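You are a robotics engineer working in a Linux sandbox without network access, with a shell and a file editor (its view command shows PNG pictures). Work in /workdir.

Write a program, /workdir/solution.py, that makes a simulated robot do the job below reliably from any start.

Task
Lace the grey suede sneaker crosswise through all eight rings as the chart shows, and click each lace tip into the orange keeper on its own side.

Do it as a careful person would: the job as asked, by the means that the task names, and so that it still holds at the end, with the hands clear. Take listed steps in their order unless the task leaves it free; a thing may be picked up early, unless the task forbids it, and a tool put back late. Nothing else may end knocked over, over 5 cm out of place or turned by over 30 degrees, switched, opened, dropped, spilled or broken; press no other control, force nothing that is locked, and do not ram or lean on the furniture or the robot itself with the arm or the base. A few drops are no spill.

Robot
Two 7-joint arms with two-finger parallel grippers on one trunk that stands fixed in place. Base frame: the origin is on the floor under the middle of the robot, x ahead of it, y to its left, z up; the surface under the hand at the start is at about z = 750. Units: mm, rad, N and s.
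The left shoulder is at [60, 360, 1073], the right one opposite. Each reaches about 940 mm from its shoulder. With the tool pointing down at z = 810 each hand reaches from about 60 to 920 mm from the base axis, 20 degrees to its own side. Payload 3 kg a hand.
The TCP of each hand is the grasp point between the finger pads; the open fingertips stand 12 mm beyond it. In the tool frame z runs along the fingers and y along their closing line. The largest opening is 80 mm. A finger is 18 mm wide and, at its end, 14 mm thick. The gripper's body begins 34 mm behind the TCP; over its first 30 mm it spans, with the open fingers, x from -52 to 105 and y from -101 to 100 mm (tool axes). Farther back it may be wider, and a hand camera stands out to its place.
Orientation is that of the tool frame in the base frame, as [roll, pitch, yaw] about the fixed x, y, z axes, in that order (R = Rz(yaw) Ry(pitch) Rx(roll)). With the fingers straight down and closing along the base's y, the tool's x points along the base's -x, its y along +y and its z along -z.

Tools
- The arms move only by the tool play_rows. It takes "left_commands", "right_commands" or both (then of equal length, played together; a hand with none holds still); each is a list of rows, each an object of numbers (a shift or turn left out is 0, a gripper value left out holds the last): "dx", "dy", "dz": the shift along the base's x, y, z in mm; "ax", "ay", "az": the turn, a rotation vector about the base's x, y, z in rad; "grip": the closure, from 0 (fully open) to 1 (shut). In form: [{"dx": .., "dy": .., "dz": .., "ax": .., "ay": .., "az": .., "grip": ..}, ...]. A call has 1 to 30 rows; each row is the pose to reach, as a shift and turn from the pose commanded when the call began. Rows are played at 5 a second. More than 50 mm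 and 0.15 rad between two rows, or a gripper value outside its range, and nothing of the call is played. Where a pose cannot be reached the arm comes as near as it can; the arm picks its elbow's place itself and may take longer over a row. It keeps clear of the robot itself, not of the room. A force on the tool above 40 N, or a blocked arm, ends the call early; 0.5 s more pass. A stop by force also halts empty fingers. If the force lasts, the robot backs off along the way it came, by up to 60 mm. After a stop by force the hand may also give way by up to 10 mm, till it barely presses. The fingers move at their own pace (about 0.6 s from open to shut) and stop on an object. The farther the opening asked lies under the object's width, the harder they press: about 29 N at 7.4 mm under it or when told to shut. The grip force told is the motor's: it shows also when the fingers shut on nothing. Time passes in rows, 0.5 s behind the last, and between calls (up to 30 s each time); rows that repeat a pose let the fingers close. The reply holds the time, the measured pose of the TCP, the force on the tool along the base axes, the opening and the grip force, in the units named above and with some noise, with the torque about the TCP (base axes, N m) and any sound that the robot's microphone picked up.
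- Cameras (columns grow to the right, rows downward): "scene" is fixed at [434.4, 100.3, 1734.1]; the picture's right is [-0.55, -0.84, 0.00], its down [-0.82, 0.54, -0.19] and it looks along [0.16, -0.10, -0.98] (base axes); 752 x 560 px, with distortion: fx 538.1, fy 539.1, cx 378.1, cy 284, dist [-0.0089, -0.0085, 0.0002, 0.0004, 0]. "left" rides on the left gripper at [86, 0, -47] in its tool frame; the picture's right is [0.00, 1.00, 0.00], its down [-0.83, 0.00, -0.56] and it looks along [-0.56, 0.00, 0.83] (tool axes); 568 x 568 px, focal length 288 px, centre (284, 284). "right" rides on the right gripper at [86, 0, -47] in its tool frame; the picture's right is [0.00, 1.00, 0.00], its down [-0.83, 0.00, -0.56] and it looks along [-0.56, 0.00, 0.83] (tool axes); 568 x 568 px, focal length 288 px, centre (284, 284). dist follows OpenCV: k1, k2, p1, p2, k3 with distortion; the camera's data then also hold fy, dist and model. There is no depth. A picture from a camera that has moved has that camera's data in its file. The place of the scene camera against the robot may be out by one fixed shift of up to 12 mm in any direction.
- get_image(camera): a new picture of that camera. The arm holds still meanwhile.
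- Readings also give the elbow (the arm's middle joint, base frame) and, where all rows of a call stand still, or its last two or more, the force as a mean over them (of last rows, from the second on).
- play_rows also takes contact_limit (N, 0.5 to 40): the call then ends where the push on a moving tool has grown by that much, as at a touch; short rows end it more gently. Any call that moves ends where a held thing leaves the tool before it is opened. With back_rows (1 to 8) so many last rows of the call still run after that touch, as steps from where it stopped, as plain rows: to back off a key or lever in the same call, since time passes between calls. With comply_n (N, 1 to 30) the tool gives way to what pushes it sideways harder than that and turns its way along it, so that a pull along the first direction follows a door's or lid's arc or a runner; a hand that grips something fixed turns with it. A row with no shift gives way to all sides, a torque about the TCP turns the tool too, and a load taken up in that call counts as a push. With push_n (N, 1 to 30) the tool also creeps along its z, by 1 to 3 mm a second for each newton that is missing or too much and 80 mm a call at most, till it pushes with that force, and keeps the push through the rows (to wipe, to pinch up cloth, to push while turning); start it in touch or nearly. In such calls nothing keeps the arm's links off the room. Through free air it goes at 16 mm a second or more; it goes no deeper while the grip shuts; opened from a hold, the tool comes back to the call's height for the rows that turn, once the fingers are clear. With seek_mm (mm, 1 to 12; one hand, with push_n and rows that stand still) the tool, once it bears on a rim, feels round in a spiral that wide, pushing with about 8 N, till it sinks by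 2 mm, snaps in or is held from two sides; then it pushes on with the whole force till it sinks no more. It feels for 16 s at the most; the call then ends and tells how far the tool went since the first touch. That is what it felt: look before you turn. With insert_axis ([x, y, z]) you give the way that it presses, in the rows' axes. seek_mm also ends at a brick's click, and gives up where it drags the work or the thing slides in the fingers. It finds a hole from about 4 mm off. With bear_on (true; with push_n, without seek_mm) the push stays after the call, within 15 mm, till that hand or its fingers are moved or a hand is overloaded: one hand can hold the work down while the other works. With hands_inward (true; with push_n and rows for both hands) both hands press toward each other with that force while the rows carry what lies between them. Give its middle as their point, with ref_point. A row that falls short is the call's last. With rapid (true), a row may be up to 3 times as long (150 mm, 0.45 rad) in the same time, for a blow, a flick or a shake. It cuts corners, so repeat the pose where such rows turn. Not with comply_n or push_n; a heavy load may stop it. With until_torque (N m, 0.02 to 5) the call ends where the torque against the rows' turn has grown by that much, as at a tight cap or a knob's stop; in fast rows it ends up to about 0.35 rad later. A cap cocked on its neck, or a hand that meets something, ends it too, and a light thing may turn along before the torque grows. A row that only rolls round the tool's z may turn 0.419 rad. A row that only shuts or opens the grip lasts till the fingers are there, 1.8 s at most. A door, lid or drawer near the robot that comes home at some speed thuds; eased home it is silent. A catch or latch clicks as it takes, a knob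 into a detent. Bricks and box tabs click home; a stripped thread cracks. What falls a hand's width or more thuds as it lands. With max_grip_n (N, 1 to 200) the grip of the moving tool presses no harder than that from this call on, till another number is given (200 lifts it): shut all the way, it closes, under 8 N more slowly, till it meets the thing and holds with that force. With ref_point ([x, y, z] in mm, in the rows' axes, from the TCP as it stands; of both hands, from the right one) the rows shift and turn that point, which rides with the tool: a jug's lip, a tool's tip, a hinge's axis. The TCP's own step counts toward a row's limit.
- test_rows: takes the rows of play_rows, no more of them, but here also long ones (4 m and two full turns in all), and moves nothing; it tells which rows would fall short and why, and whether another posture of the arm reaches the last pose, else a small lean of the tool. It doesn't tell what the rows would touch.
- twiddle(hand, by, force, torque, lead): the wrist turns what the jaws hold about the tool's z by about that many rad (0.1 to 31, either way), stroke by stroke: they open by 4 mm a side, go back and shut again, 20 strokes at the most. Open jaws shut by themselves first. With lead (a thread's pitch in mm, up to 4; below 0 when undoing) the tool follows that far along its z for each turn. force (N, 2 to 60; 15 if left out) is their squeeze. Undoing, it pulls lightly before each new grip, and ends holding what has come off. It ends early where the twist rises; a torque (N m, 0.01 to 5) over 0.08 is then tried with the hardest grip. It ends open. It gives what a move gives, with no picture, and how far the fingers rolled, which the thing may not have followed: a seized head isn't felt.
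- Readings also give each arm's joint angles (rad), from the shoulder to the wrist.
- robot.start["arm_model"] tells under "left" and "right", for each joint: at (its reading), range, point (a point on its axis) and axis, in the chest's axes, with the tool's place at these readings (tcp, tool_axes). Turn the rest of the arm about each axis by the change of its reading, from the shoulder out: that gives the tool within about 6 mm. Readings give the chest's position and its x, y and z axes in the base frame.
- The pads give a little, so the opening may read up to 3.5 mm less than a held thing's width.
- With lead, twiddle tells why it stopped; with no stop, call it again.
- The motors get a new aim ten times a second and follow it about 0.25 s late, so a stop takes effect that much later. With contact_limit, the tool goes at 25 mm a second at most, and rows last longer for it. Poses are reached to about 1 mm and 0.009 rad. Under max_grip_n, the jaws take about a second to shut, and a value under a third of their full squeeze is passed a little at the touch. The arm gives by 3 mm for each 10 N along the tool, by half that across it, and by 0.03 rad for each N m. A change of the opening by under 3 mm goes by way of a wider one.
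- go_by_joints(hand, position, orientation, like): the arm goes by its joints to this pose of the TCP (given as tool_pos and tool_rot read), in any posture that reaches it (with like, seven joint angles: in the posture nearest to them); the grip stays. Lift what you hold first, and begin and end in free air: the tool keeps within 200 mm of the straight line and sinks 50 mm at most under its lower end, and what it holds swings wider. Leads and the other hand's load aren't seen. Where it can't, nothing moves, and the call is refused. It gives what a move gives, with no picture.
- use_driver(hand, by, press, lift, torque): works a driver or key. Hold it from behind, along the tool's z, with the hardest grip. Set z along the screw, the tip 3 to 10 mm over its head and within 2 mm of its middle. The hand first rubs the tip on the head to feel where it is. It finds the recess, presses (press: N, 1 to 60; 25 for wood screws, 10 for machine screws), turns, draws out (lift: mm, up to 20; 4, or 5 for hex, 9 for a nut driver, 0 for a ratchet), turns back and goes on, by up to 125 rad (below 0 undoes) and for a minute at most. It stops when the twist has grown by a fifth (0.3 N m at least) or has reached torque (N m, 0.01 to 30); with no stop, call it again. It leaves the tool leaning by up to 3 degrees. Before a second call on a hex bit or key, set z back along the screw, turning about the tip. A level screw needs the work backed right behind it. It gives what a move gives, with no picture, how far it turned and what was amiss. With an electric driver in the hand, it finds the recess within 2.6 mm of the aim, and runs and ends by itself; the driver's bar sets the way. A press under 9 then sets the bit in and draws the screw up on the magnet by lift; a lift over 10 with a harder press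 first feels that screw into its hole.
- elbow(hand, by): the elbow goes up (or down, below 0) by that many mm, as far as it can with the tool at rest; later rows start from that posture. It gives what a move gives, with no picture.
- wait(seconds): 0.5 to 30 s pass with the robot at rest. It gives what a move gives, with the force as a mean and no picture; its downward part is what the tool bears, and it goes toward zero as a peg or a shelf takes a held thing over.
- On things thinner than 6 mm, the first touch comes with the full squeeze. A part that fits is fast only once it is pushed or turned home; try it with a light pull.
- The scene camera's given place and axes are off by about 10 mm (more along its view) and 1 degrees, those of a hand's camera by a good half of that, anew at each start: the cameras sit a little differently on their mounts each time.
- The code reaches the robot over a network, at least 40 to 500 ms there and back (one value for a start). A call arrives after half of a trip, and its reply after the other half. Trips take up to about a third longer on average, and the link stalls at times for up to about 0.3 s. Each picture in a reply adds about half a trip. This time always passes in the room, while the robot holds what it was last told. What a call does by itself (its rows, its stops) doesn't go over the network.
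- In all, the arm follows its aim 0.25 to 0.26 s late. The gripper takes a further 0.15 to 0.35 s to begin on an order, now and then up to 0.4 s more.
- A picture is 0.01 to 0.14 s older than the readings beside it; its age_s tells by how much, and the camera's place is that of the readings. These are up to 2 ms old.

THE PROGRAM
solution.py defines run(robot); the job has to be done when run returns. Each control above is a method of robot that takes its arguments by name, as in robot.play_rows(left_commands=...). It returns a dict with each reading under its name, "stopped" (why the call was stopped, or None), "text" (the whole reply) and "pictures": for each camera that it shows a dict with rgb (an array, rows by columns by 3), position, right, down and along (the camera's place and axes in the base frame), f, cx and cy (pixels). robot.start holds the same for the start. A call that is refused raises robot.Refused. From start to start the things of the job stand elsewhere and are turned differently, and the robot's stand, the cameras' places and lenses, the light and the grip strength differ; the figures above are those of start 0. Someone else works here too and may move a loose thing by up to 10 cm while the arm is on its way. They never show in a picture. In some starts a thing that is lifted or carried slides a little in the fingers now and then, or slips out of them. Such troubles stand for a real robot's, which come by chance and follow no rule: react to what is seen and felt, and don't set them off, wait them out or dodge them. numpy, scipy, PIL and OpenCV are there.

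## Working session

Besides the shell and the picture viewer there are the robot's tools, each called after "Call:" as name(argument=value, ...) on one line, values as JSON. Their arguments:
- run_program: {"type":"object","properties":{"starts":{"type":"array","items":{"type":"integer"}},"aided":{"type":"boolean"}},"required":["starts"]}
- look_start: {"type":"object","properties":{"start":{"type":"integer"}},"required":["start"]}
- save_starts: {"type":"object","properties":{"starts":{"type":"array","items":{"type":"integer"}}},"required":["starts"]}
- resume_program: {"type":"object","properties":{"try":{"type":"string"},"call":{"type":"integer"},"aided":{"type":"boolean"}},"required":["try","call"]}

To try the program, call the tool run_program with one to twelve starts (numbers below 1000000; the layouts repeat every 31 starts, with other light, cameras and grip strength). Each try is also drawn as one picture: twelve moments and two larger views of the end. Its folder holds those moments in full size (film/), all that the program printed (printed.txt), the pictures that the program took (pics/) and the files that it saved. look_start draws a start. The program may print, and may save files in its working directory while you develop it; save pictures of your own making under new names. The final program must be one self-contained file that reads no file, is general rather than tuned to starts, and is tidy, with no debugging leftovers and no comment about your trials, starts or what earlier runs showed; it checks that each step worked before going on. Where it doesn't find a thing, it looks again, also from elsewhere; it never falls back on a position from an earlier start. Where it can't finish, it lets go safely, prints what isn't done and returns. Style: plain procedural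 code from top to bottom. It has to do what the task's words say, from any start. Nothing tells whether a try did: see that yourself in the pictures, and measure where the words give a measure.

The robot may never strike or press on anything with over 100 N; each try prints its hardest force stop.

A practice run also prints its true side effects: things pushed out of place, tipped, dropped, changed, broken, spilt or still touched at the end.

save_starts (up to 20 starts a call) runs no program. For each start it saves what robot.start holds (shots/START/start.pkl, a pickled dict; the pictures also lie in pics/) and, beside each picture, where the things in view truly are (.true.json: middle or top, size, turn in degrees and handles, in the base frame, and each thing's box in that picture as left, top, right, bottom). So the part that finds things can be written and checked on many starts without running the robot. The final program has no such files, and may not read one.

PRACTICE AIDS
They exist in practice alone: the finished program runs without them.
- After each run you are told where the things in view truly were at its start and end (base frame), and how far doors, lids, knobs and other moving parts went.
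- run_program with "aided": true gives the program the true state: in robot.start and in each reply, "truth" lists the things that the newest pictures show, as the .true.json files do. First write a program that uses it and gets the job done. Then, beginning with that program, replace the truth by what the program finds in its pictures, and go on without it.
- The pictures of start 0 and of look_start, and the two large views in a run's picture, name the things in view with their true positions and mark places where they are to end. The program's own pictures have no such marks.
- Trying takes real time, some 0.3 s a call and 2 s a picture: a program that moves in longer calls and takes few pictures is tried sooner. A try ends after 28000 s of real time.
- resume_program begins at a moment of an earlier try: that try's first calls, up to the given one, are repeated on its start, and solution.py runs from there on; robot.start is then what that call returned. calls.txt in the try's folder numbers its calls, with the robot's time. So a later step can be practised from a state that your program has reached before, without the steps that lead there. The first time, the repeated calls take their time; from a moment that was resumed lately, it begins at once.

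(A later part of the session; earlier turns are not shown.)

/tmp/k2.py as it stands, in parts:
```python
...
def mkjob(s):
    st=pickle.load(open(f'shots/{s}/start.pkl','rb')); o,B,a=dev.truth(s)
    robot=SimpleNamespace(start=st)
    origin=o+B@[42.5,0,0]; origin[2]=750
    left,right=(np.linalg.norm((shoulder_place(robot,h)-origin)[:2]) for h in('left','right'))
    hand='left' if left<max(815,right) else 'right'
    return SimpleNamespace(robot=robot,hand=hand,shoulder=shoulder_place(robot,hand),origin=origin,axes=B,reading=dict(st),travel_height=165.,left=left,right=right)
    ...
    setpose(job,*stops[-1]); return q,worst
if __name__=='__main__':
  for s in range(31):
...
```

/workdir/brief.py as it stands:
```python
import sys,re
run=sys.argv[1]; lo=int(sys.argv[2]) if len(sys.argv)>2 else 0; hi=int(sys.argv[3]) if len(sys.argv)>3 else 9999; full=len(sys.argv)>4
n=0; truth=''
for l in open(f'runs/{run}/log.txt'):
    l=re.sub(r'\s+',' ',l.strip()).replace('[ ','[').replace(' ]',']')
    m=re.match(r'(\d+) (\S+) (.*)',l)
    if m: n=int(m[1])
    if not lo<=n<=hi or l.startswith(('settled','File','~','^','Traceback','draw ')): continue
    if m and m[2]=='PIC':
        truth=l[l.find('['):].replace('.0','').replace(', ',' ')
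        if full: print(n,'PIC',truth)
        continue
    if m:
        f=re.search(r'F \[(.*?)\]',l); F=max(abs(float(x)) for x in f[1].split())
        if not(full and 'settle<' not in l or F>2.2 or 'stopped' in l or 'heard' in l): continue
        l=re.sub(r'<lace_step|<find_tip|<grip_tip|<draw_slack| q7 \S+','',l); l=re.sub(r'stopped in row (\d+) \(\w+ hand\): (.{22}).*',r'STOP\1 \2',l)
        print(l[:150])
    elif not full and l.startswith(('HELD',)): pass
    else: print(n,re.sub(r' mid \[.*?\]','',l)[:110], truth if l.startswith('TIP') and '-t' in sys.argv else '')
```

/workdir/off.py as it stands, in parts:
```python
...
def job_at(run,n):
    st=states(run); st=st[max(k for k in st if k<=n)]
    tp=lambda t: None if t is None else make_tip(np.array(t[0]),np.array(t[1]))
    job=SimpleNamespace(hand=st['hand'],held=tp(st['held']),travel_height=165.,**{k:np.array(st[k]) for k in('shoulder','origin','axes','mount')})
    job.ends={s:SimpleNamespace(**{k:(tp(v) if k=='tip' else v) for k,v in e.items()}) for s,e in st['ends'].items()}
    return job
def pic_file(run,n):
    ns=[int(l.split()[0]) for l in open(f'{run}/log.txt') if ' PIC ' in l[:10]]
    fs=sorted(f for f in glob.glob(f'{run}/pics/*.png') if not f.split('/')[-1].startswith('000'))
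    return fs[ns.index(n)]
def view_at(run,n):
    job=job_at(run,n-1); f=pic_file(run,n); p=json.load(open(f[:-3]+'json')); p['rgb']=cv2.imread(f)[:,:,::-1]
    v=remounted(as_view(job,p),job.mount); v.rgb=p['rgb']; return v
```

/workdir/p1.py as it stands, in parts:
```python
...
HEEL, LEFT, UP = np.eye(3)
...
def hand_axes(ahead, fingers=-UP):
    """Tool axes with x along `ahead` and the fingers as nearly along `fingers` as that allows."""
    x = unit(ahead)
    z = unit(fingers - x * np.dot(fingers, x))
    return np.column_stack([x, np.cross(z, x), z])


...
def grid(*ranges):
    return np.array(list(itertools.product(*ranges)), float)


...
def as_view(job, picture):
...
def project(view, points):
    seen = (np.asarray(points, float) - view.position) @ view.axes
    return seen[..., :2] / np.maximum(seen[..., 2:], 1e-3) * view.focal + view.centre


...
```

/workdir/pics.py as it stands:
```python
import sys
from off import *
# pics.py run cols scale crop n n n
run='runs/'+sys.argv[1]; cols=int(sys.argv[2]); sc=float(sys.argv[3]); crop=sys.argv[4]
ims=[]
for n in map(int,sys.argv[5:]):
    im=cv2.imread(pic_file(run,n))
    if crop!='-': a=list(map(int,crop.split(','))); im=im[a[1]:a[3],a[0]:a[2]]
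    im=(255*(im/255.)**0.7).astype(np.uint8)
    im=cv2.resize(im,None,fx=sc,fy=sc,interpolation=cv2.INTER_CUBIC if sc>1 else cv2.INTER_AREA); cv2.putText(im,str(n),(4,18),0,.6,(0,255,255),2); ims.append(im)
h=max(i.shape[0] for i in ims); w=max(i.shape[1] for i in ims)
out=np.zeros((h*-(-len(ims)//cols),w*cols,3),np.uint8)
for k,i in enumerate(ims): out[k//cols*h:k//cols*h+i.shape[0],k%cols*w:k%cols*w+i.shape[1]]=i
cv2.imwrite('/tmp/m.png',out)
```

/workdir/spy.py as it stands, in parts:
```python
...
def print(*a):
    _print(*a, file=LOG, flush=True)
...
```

View /tmp/m.png

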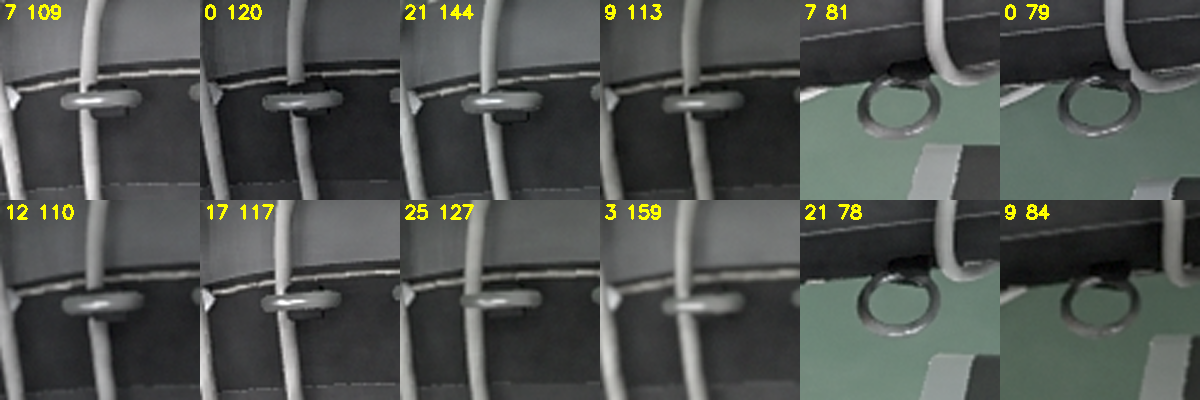

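```bash
cd /workdir && cat > cmp.py <<'E'
import sys,re,ast,numpy as np
np.set_printoptions(precision=1,suppress=True)
for run in sys.argv[1:]:
    prev=cur=None; out=[]
    for l in open(f'runs/{run}/log.txt'):
        m=re.match(r'(\d+) PIC (\S*) (\[.*\])',l)
        if m: prev,cur,n=cur,ast.literal_eval(m[3]),m[1]
        m=re.search(r'TIP (\S+) rings (\d) nose \[(.*?)\] mid \[(.*?)\] axis \[(.*?)\] len (\S+)',l)
        if m and cur:
            mid=np.array(m[4].split(),float); ax=np.array(m[5].split(),float)
            if mid[2]>30 : continue
            k=int(np.argmin([np.linalg.norm(mid-t[0]) for t in cur])); d=mid-cur[k][0]; mv=np.linalg.norm(np.subtract(cur[k][0],prev[k][0])) if len(prev)==len(cur) else -1
            if abs(d).max()>1.6 or abs(ax[2])>4 or mv>1.5 or cur[k][1]!=90: out.append(f"{n}:r{m[2]} d{d} z{cur[k][0][2]:.0f} az{ax[2]:.0f} tilt{cur[k][1]} mv{mv:.0f} L{m[6]}")
    print(run[4:],' | '.join(re.sub(r' +',' ',o) for o in out))
E
python3 cmp.py 018_start{0,7,21,9,12,17,25,3}; python3 pics.py 018_start3 4 0.55 - 94 96 128 130
```

```text
start0 109:r1 d[ 2.2 -0.7 0. ] z3 az1 tilt90 mv0 L35.6 | 152:r2 d[ 0.9 -0.1 -1. ] z11 az-54 tilt57 mv0 L35.7 | 169:r2 d[ 1.9 0.2 -0.4] z3 az-1 tilt90 mv0 L35.2 | 214:r3 d[ 1. 0.4 -1. ] z3 az8 tilt90 mv0 L36.7 | 257:r4 d[ 0.7 1.7 -0.7] z3 az1 tilt90 mv0 L35.7 | 321:r1 d[1.7 3.5 5.2] z3 az-19 tilt90 mv2 L32.7 | 380:r2 d[-0.8 -2.5 6.1] z3 az-12 tilt90 mv3 L32.2
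start7 273:r4 d[0.6 0.5 0.1] z3 az-1 tilt89 mv0 L35.4 | 285:r4 d[ 0.5 0.2 -0.8] z3 az-0 tilt89 mv0 L35.9
start21 96:r1 d[ 1.6 -1.7 -0.3] z8 az4 tilt92 mv0 L35.2 | 114:r1 d[ 0.9 -0.8 -1. ] z6 az4 tilt92 mv0 L35.2 | 133:r1 d[ 0.9 -1.7 -0.3] z3 az-0 tilt90 mv0 L35.1 | 366:r2 d[ 1.5 -0.8 -0.7] z12 az-57 tilt55 mv0 L35.0 | 382:r2 d[-0.8 -3.8 3.7] z3 az-7 tilt90 mv2 L32.8 | 491:r4 d[ 0.2 -2.3 -0.4] z3 az1 tilt90 mv0 L35.0 | 508:r4 d[ 1.1 -1.5 -0.9] z3 az5 tilt90 mv0 L36.1
start9 102:r1 d[ 0.6 -2.5 -0.5] z4 az5 tilt93 mv0 L35.2 | 170:r2 d[ 1.1 -1.9 -0.7] z3 az-1 tilt90 mv0 L35.0 | 184:r2 d[ 0.3 -2.2 0.2] z3 az1 tilt90 mv0 L35.3
start12 141:r2 d[ 1.8 -0.7 -1.3] z3 az-0 tilt90 mv0 L35.1 | 199:r3 d[ 1.8 -2.1 -0.3] z3 az1 tilt90 mv0 L34.9 | 325:r1 d[1.5 1.8 5.3] z3 az-14 tilt90 mv2 L32.4 | 387:r2 d[ 2.4 -0.5 -1.8] z3 az8 tilt90 mv1 L36.6 | 399:r2 d[ 2. -0.7 -1.4] z3 az1 tilt90 mv0 L35.4 | 441:r3 d[2.1 1.7 2.8] z3 az1 tilt90 mv3 L34.9 | 458:r3 d[ 1.8 0.1 -0.5] z3 az-1 tilt89 mv0 L35.5 | 511:r4 d[ 2.8 0.7 -4.4] z3 az-4 tilt90 mv2 L35.5
start17 150:r2 d[-1.2 -0.3 -0.4] z11 az-58 tilt55 mv0 L35.8 | 178:r2 d[ 10. -89.7 -2.8] z3 az-4 tilt90 mv0 L30.1 | 209:r2 d[ 10.3 -89.9 -3.3] z3 az-4 tilt90 mv0 L30.2 | 237:r2 d[ 10.2 -90.2 -3.8] z3 az0 tilt90 mv0 L29.5
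start25 
start3 96:r1 d[1.4 0.1 1.4] z4 az10 tilt95 mv0 L34.8 | 192:r2 d[0.4 2. 0. ] z2 az-0 tilt90 mv0 L35.3 | 224:r2 d[0.4 2.3 0.6] z2 az1 tilt90 mv0 L35.2 | 252:r2 d[0.7 1.7 0.1] z2 az2 tilt90 mv0 L35.5
```

View /tmp/m.png

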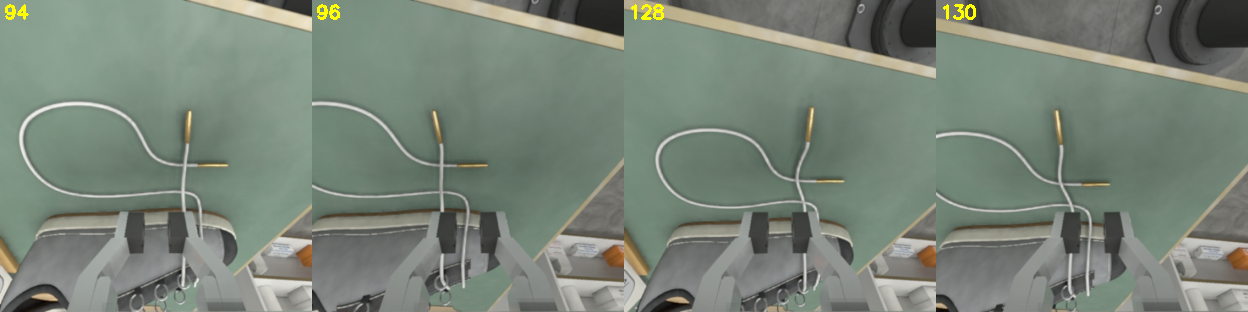

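```bash
cd /workdir && cat > mp.py <<'E'
import sys
from off import *
# mp.py cols scale crop run:n ...
cols=int(sys.argv[1]); sc=float(sys.argv[2]); crop=sys.argv[3]; ims=[]
for a in sys.argv[4:]:
    r,s,n=a.split(':'); run=f'runs/{r}_start{s}'
    ns=[int(l.split()[0]) for l in open(f'{run}/log.txt') if ' PIC ' in l[:10]]; n=min(ns,key=lambda k:abs(k-int(n)))
    im=cv2.imread(pic_file(run,n))
    if crop!='-': c=list(map(int,crop.split(','))); im=im[c[1]:c[3],c[0]:c[2]]
    im=(255*(im/255.)**0.7).astype(np.uint8)
    im=cv2.resize(im,None,fx=sc,fy=sc,interpolation=cv2.INTER_CUBIC if sc>1 else cv2.INTER_AREA); cv2.putText(im,f'{s}:{n}',(4,18),0,.6,(0,255,255),2); ims.append(im)
h=max(i.shape[0] for i in ims); w=max(i.shape[1] for i in ims)
out=np.zeros((h*-(-len(ims)//cols),w*cols,3),np.uint8)
for k,i in enumerate(ims): out[k//cols*h:k//cols*h+i.shape[0],k%cols*w:k%cols*w+i.shape[1]]=i
cv2.imwrite('/tmp/m.png',out)
E
python3 mp.py 4 0.7 60,40,510,440 018:9:170 018:9:184 018:12:387 018:21:382 018:17:150 018:17:157 018:17:178 018:0:152; python3 brief.py 018_start17 150 178 f | grep -v "^1[0-9]* t.* search" | cut -c1-110 | head -14;  python3 brief.py 018_start9 143 153 f | cut -c1-150
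```

```text
150 PIC [([-77 144 11] 55) ([-139 -135 3] 90)]
150 TIP 1 rings 2 nose [-78.5 158.5 0.3] axis [-2. 82. -58.] len 35.8 
151 t246 free_spot<shift_tip p [-74.4 175. 242.4] az 90 F [-0. 0.7 0.4] w 14.5
152 PIC [([-77 144 11] 55) ([-139 -135 3] 90)]
153 t249 grip_tip<shift_tip p [-77.1 148.5 32.7] az 92 F [-0.3 0.1 -0.8] w 12.3
156 t253 grip_tip<shift_tip p [-78.4 146.6 16.2] az 91 F [0. -0.3 0.4] w 12.3
157 t255 grip_tip<shift_tip p [-78.4 146.6 16.3] az 91 F [-0.6 0.1 -0.7] w 5.1
158 t256 grip_tip<shift_tip p [-78.4 146.6 16.3] az 91 F [0.1 0.5 0.5] w 4.4
158 HELD [16.6 0. 11.] [97. -0. 26.] 
159 t263 shift_tip p [-78.5 145.4 164.3] az 91 F [0. -1.3 0.] w 4.4
160 t264 shift_tip p [-77.6 145.4 175.] az 92 F [-0. 0.2 0.3] w 4.4
161 t270 lay_down<shift_tip p [-75.7 213.3 24.5] az 90 F [-0.3 -5.9 2.5] w 4.4
162 t272 lay_down<shift_tip p [-78. 215.2 15.] az 90 F [-0.1 -7.3 4.2] w 4.4
163 t274 set_opening<release<lay_down p [-78.4 215.1 15.] az 90 F [0.3 -0.3 0.1] w 13.5
143 PIC [([-77 129 3] 90) ([-139 -134 3] 90)]
143 TIP 1 rings 2 nose [-78.6 145.6 3.4] axis [-14. 99. 1.] len 35.2 
144 t234 grip_tip p [-73.7 113. 27.] az 98 F [-0.3 -0.4 -0.1] w 13.3
145 t236 grip_tip p [-73.2 113.5 12.6] az 98 F [0.5 -0.4 0.] w 13.3
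146 t238 grip_tip p [-73.4 113.4 12.8] az 98 F [0.1 0.3 0.] w 5.1
147 t239 grip_tip p [-73.3 113.4 12.9] az 98 F [-0.2 -0.1 -1.1] w 5.1
147 HELD [32.5 -0. 9.7] [100. -0. -0.] 
148 t245 draw_slack p [-73.6 114.1 159.4] az 98 F [-0.8 0.7 -0.6] w 5.1
149 t252 draw_slack p [-75. 116.6 309.1] az 99 F [0.8 -1. -0.8] w 5.1
150 t259 draw_slack p [-78.4 120.6 456.1] az 99 F [-0.6 -0.3 -0.1] w 5.1
151 t262 draw_slack p [-78.6 122. 522.4] az 100 F [0.3 -0.7 -0.1] w 5.1
152 t266 draw_slack p [-78.5 121.8 548.5] az 100 F [-0.3 0.2 0.3] w 0.0 STOP16 the force on the tool 
152 Trying again: the tip slipped out of the fingers. 
153 t267 let_go p [-78.5 121.8 548.2] az 100 F [0.7 -0.3 0.6] w 0.0
```

View /tmp/m.png

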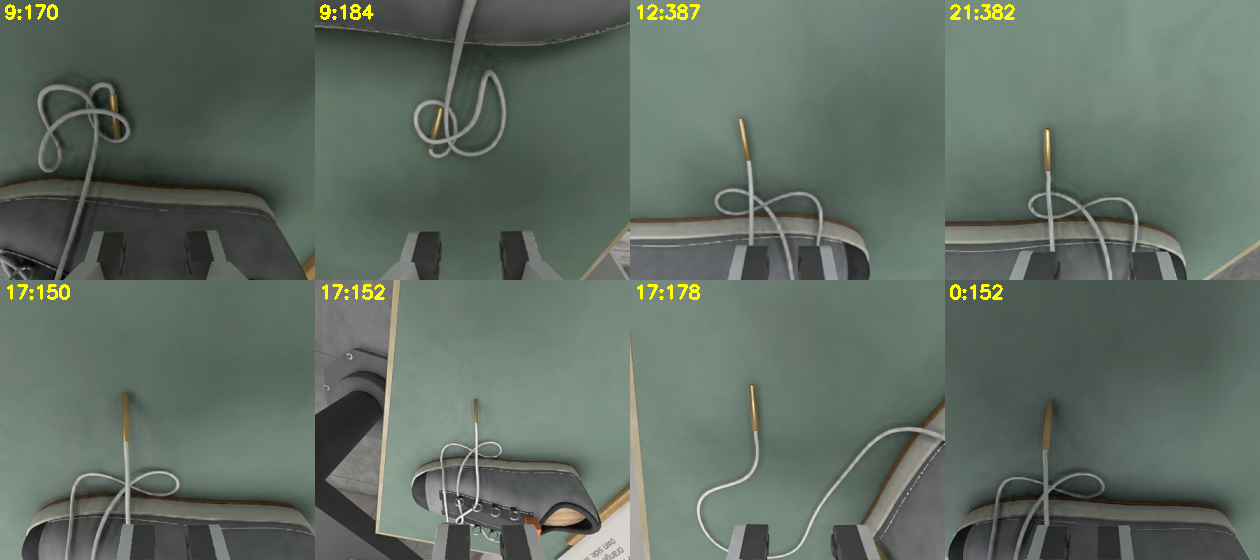

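```bash
cd /workdir && python3 brief.py 018_start17 164 180 f | grep -v PIC | cut -c1-110 | head -12; python3 mp.py 3 0.72 - 018:17:167 018:17:171 018:17:173 018:17:178 018:17:197 018:17:251
```

```text
164 t275 lay_down<shift_tip p [-76.4 222.6 43.7] az 90 F [-0.7 -0.9 -1.1] w 13.5
165 t277 tips_near p [-110.6 188.2 98.9] az 90 F [0.6 1. 0.4] w 13.5
167 t279 tips_near p [-46.7 188.2 101.4] az 90 F [0.3 0. -0.9] w 13.5
169 t282 view_keeper<measure_shoe p [24.5 -7.8 216.2] az 161 F [0.5 -0.6 0.6] w 80.1
170 shoe [-3.2 23.4 0.] -12.84 46.6 
171 t284 view_keeper<measure_shoe p [23.1 14.3 217.8] az -149 F [0.2 -0.2 0.1] w 80.1
172 shoe [-0.1 -0.2 0.] 0.03 0.2 
173 t287 search_tips p [-89. 0.8 291.5] az 175 F [-0. 0.8 0.2] w 80.1
175 t290 tips_near p [-67.6 -209.4 101.] az -166 F [1.4 0.9 -0.5] w 30.0
177 t291 tips_near p [-78.3 -147. 100.5] az -166 F [0.4 0.6 0.4] w 30.0
178 TIP 1 rings 2 nose [-69.3 -277.9 -0.4] axis [98. -18. -4.] len 30.1 
179 t296 free_spot<shift_tip p [-74.5 171.4 240.] az 90 F [0.6 -0.7 0.2] w 30.0
```

View /tmp/m.png

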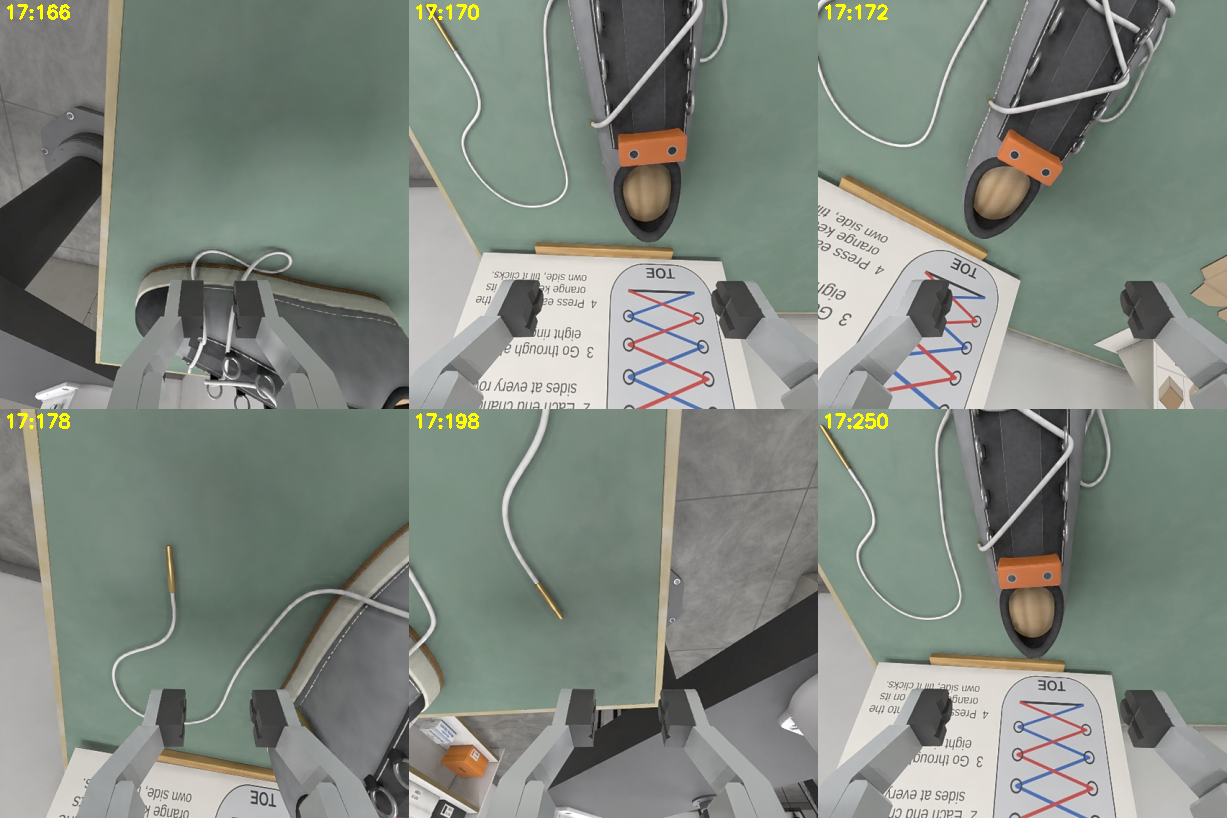

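```bash
cd /workdir && cat > /tmp/r.py <<'E'
exec(open('/tmp/k2.py').read().split("if __name__")[0])
ims=[]
for s in range(31):
    job=mkjob(s); v=as_view(job,job.robot.start['pictures']['scene']); rgb=job.robot.start['pictures']['scene']['rgb']
    us,vs=np.arange(250,-451,-4.),np.arange(420,-421,-4.)
    P=grid(us,vs,(0,)).reshape(len(us),len(vs),3); px=project(v,P).astype(np.float32)
    im=cv2.remap(rgb[:,:,::-1].copy(),px[...,0],px[...,1],cv2.INTER_LINEAR); im=np.clip(im*(110/np.median(im[...,1])),0,255).astype(np.uint8)
    cv2.putText(im,f'{s}{job.hand[0]}',(2,12),0,.45,(0,255,255),1); ims.append(im)
ims.append(ims[0]*0)
cv2.imwrite('/tmp/m.png',np.vstack([np.hstack(ims[i:i+8]) for i in range(0,32,8)]))
E
python3 /tmp/r.py
```

```text
(no output)
```

View /tmp/m.png

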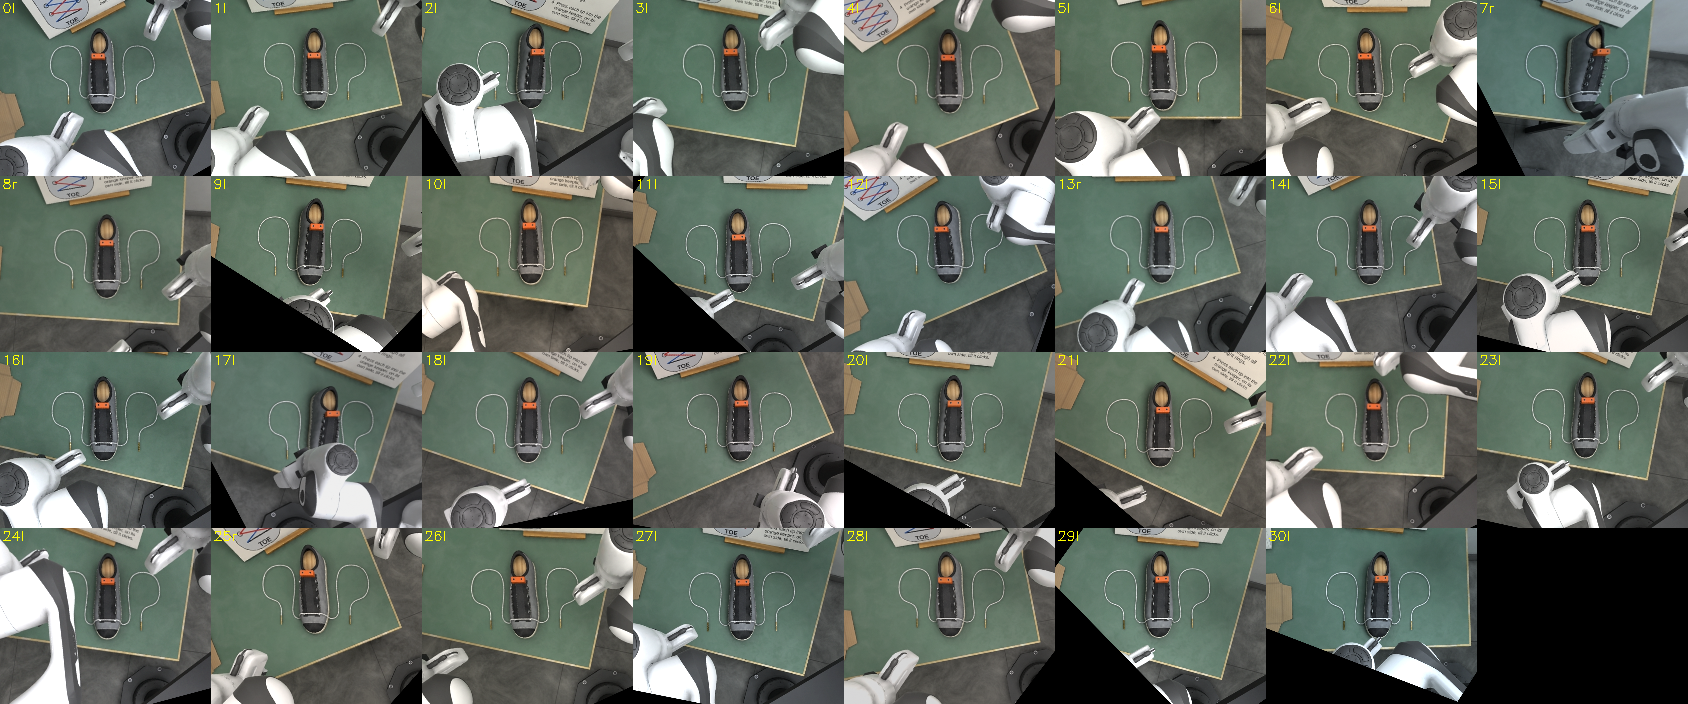

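```bash
cd /workdir && grep -E "^27[34] " runs/018_start7/log.txt | cut -c1-420; grep -h MARK runs/018_start{0,7,21,9,12,17,25,3}/log.txt | sed 's/array//g; s/ \+/ /g' | awk 'length>45' | grep -v "(\[-1[34][0-9.]*,\? \+-\?13" | head -12; cat > /tmp/h.py <<'E'
import sys; sys.path.insert(0,'/workdir')
import off
from off import *
off.print=lambda *a:None
rows=[]
for s in (0,7,21,9,12,17,25,3):
    run=f'runs/018_start{s}'; L=open(run+'/log.txt').read().split('\n'); fresh=False
    for k,l in enumerate(L):
        if 'HELD' in l: fresh=True
        m=re.match(r'(\d+) PIC put_through (\[.*\])',l)
        if m and fresh:
            fresh=False; n=int(m[1]); job=job_at(run,n-1); v=view_at(run,n)
            p=json.load(open(pic_file(run,n)[:-3]+'json')); raw=as_view(job,{**p,'rgb':v.rgb})
            # tool pose from nominal camera pose
            C=np.array([[0,1,0],[-0.829,0,-0.559],[-0.559,0,0.829]]).T
            tr=ast.literal_eval(m[2]); pl=[x for x in L[:k] if re.match(r'\d+ t',x)][-1]
            P=np.array(re.search(r'p \[(.*?)\]',pl)[1].split(),float)
            t=min(tr,key=lambda t:np.linalg.norm(P-t[0])); side=np.sign(np.sin(np.radians(float(re.search(r'az (\S+)',pl)[1]))))
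            row=4 if P[0]>-55 else 1
            R=hand_axes(side*LEFT+0.05*HEEL-0.25*UP,(0.42 if row==4 else 0.3)*HEEL-UP)
            mid=R.T@(np.array(t[0])-P); pitch=(90-t[1])-14
            nose=mid+18*np.array([np.cos(np.radians(pitch)),0,np.sin(np.radians(pitch))])
            after=job_at(run,n).held
            rows.append(np.r_[s,nose-job.held.nose,(nose-after.nose) if after is not None else [np.nan]*3,pitch,np.degrees(np.arcsin(job.held.axis[2]))])
r=np.array(rows)
print('truth-grasp',np.nanmean(r[:,1:4],0),np.nanstd(r[:,1:4],0),'truth-corrected',np.nanmean(r[:,4:7],0),np.nanstd(r[:,4:7],0),'pitch',r[:,7].mean().round(1),r[:,7].std().round(1))
print(r[(abs(r[:,1:7])>2.6).any(1)])
E
python3 /tmp/h.py
```

```text
273 PIC tips_near<find_tip<find_tip [([-28.0, 141.0, 3.0], 89), ([-139.0, -135.0, 3.0], 90)]
274 t466 free_spot p [-38.5 182.  220. ] az 79 F [-0.   0.9  0.5] w 14.5 q7 -2.98  
 MARK [-229. 2.6 2. ] [(([-140. , -132.9, 3.6]), 34)]
 MARK [ -64.6 -292.3 2. ] [(([ -1.4, -267.1, -3.6]), 31)]
truth-grasp [0. 0. 0.] [1.8 0.5 0.9] truth-corrected [-0.5 -0.   0.2] [1.1 1.1 1. ] pitch -0.1 0.8
[[ 0.   2.9 -0.4 -1.5  0.6  0.6 -0.9 -2.  -0.4]
 [21.  -3.8 -0.  -0.6 -1.7 -0.8  2.7 -1.   0.5]
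 [21.  -1.5 -0.7  1.  -3.6  0.2  2.  -1.  -0.5]
 [21.  -2.8 -0.1 -0.8 -0.3 -0.5  0.9  0.  -0.5]
 [ 9.   3.5  0.3 -0.8 -0.1  0.4 -1.5 -2.  -1. ]
 [ 9.  -3.5 -0.1  1.5 -1.7 -0.4  2.2  0.  -2.8]
 [12.   3.5 -0.7  1.2 -1.4  1.   0.1  1.  -0.6]
 [12.   2.7  0.   0.6 -0.4 -1.4 -0.6  0.  -1.3]
 [12.  -0.8 -0.1 -0.3 -2.8  1.4  0.8  0.   1.1]
 [ 3.   3.  -0.1  0.4  1.2  1.  -0.4 -1.  -0.7]]
```

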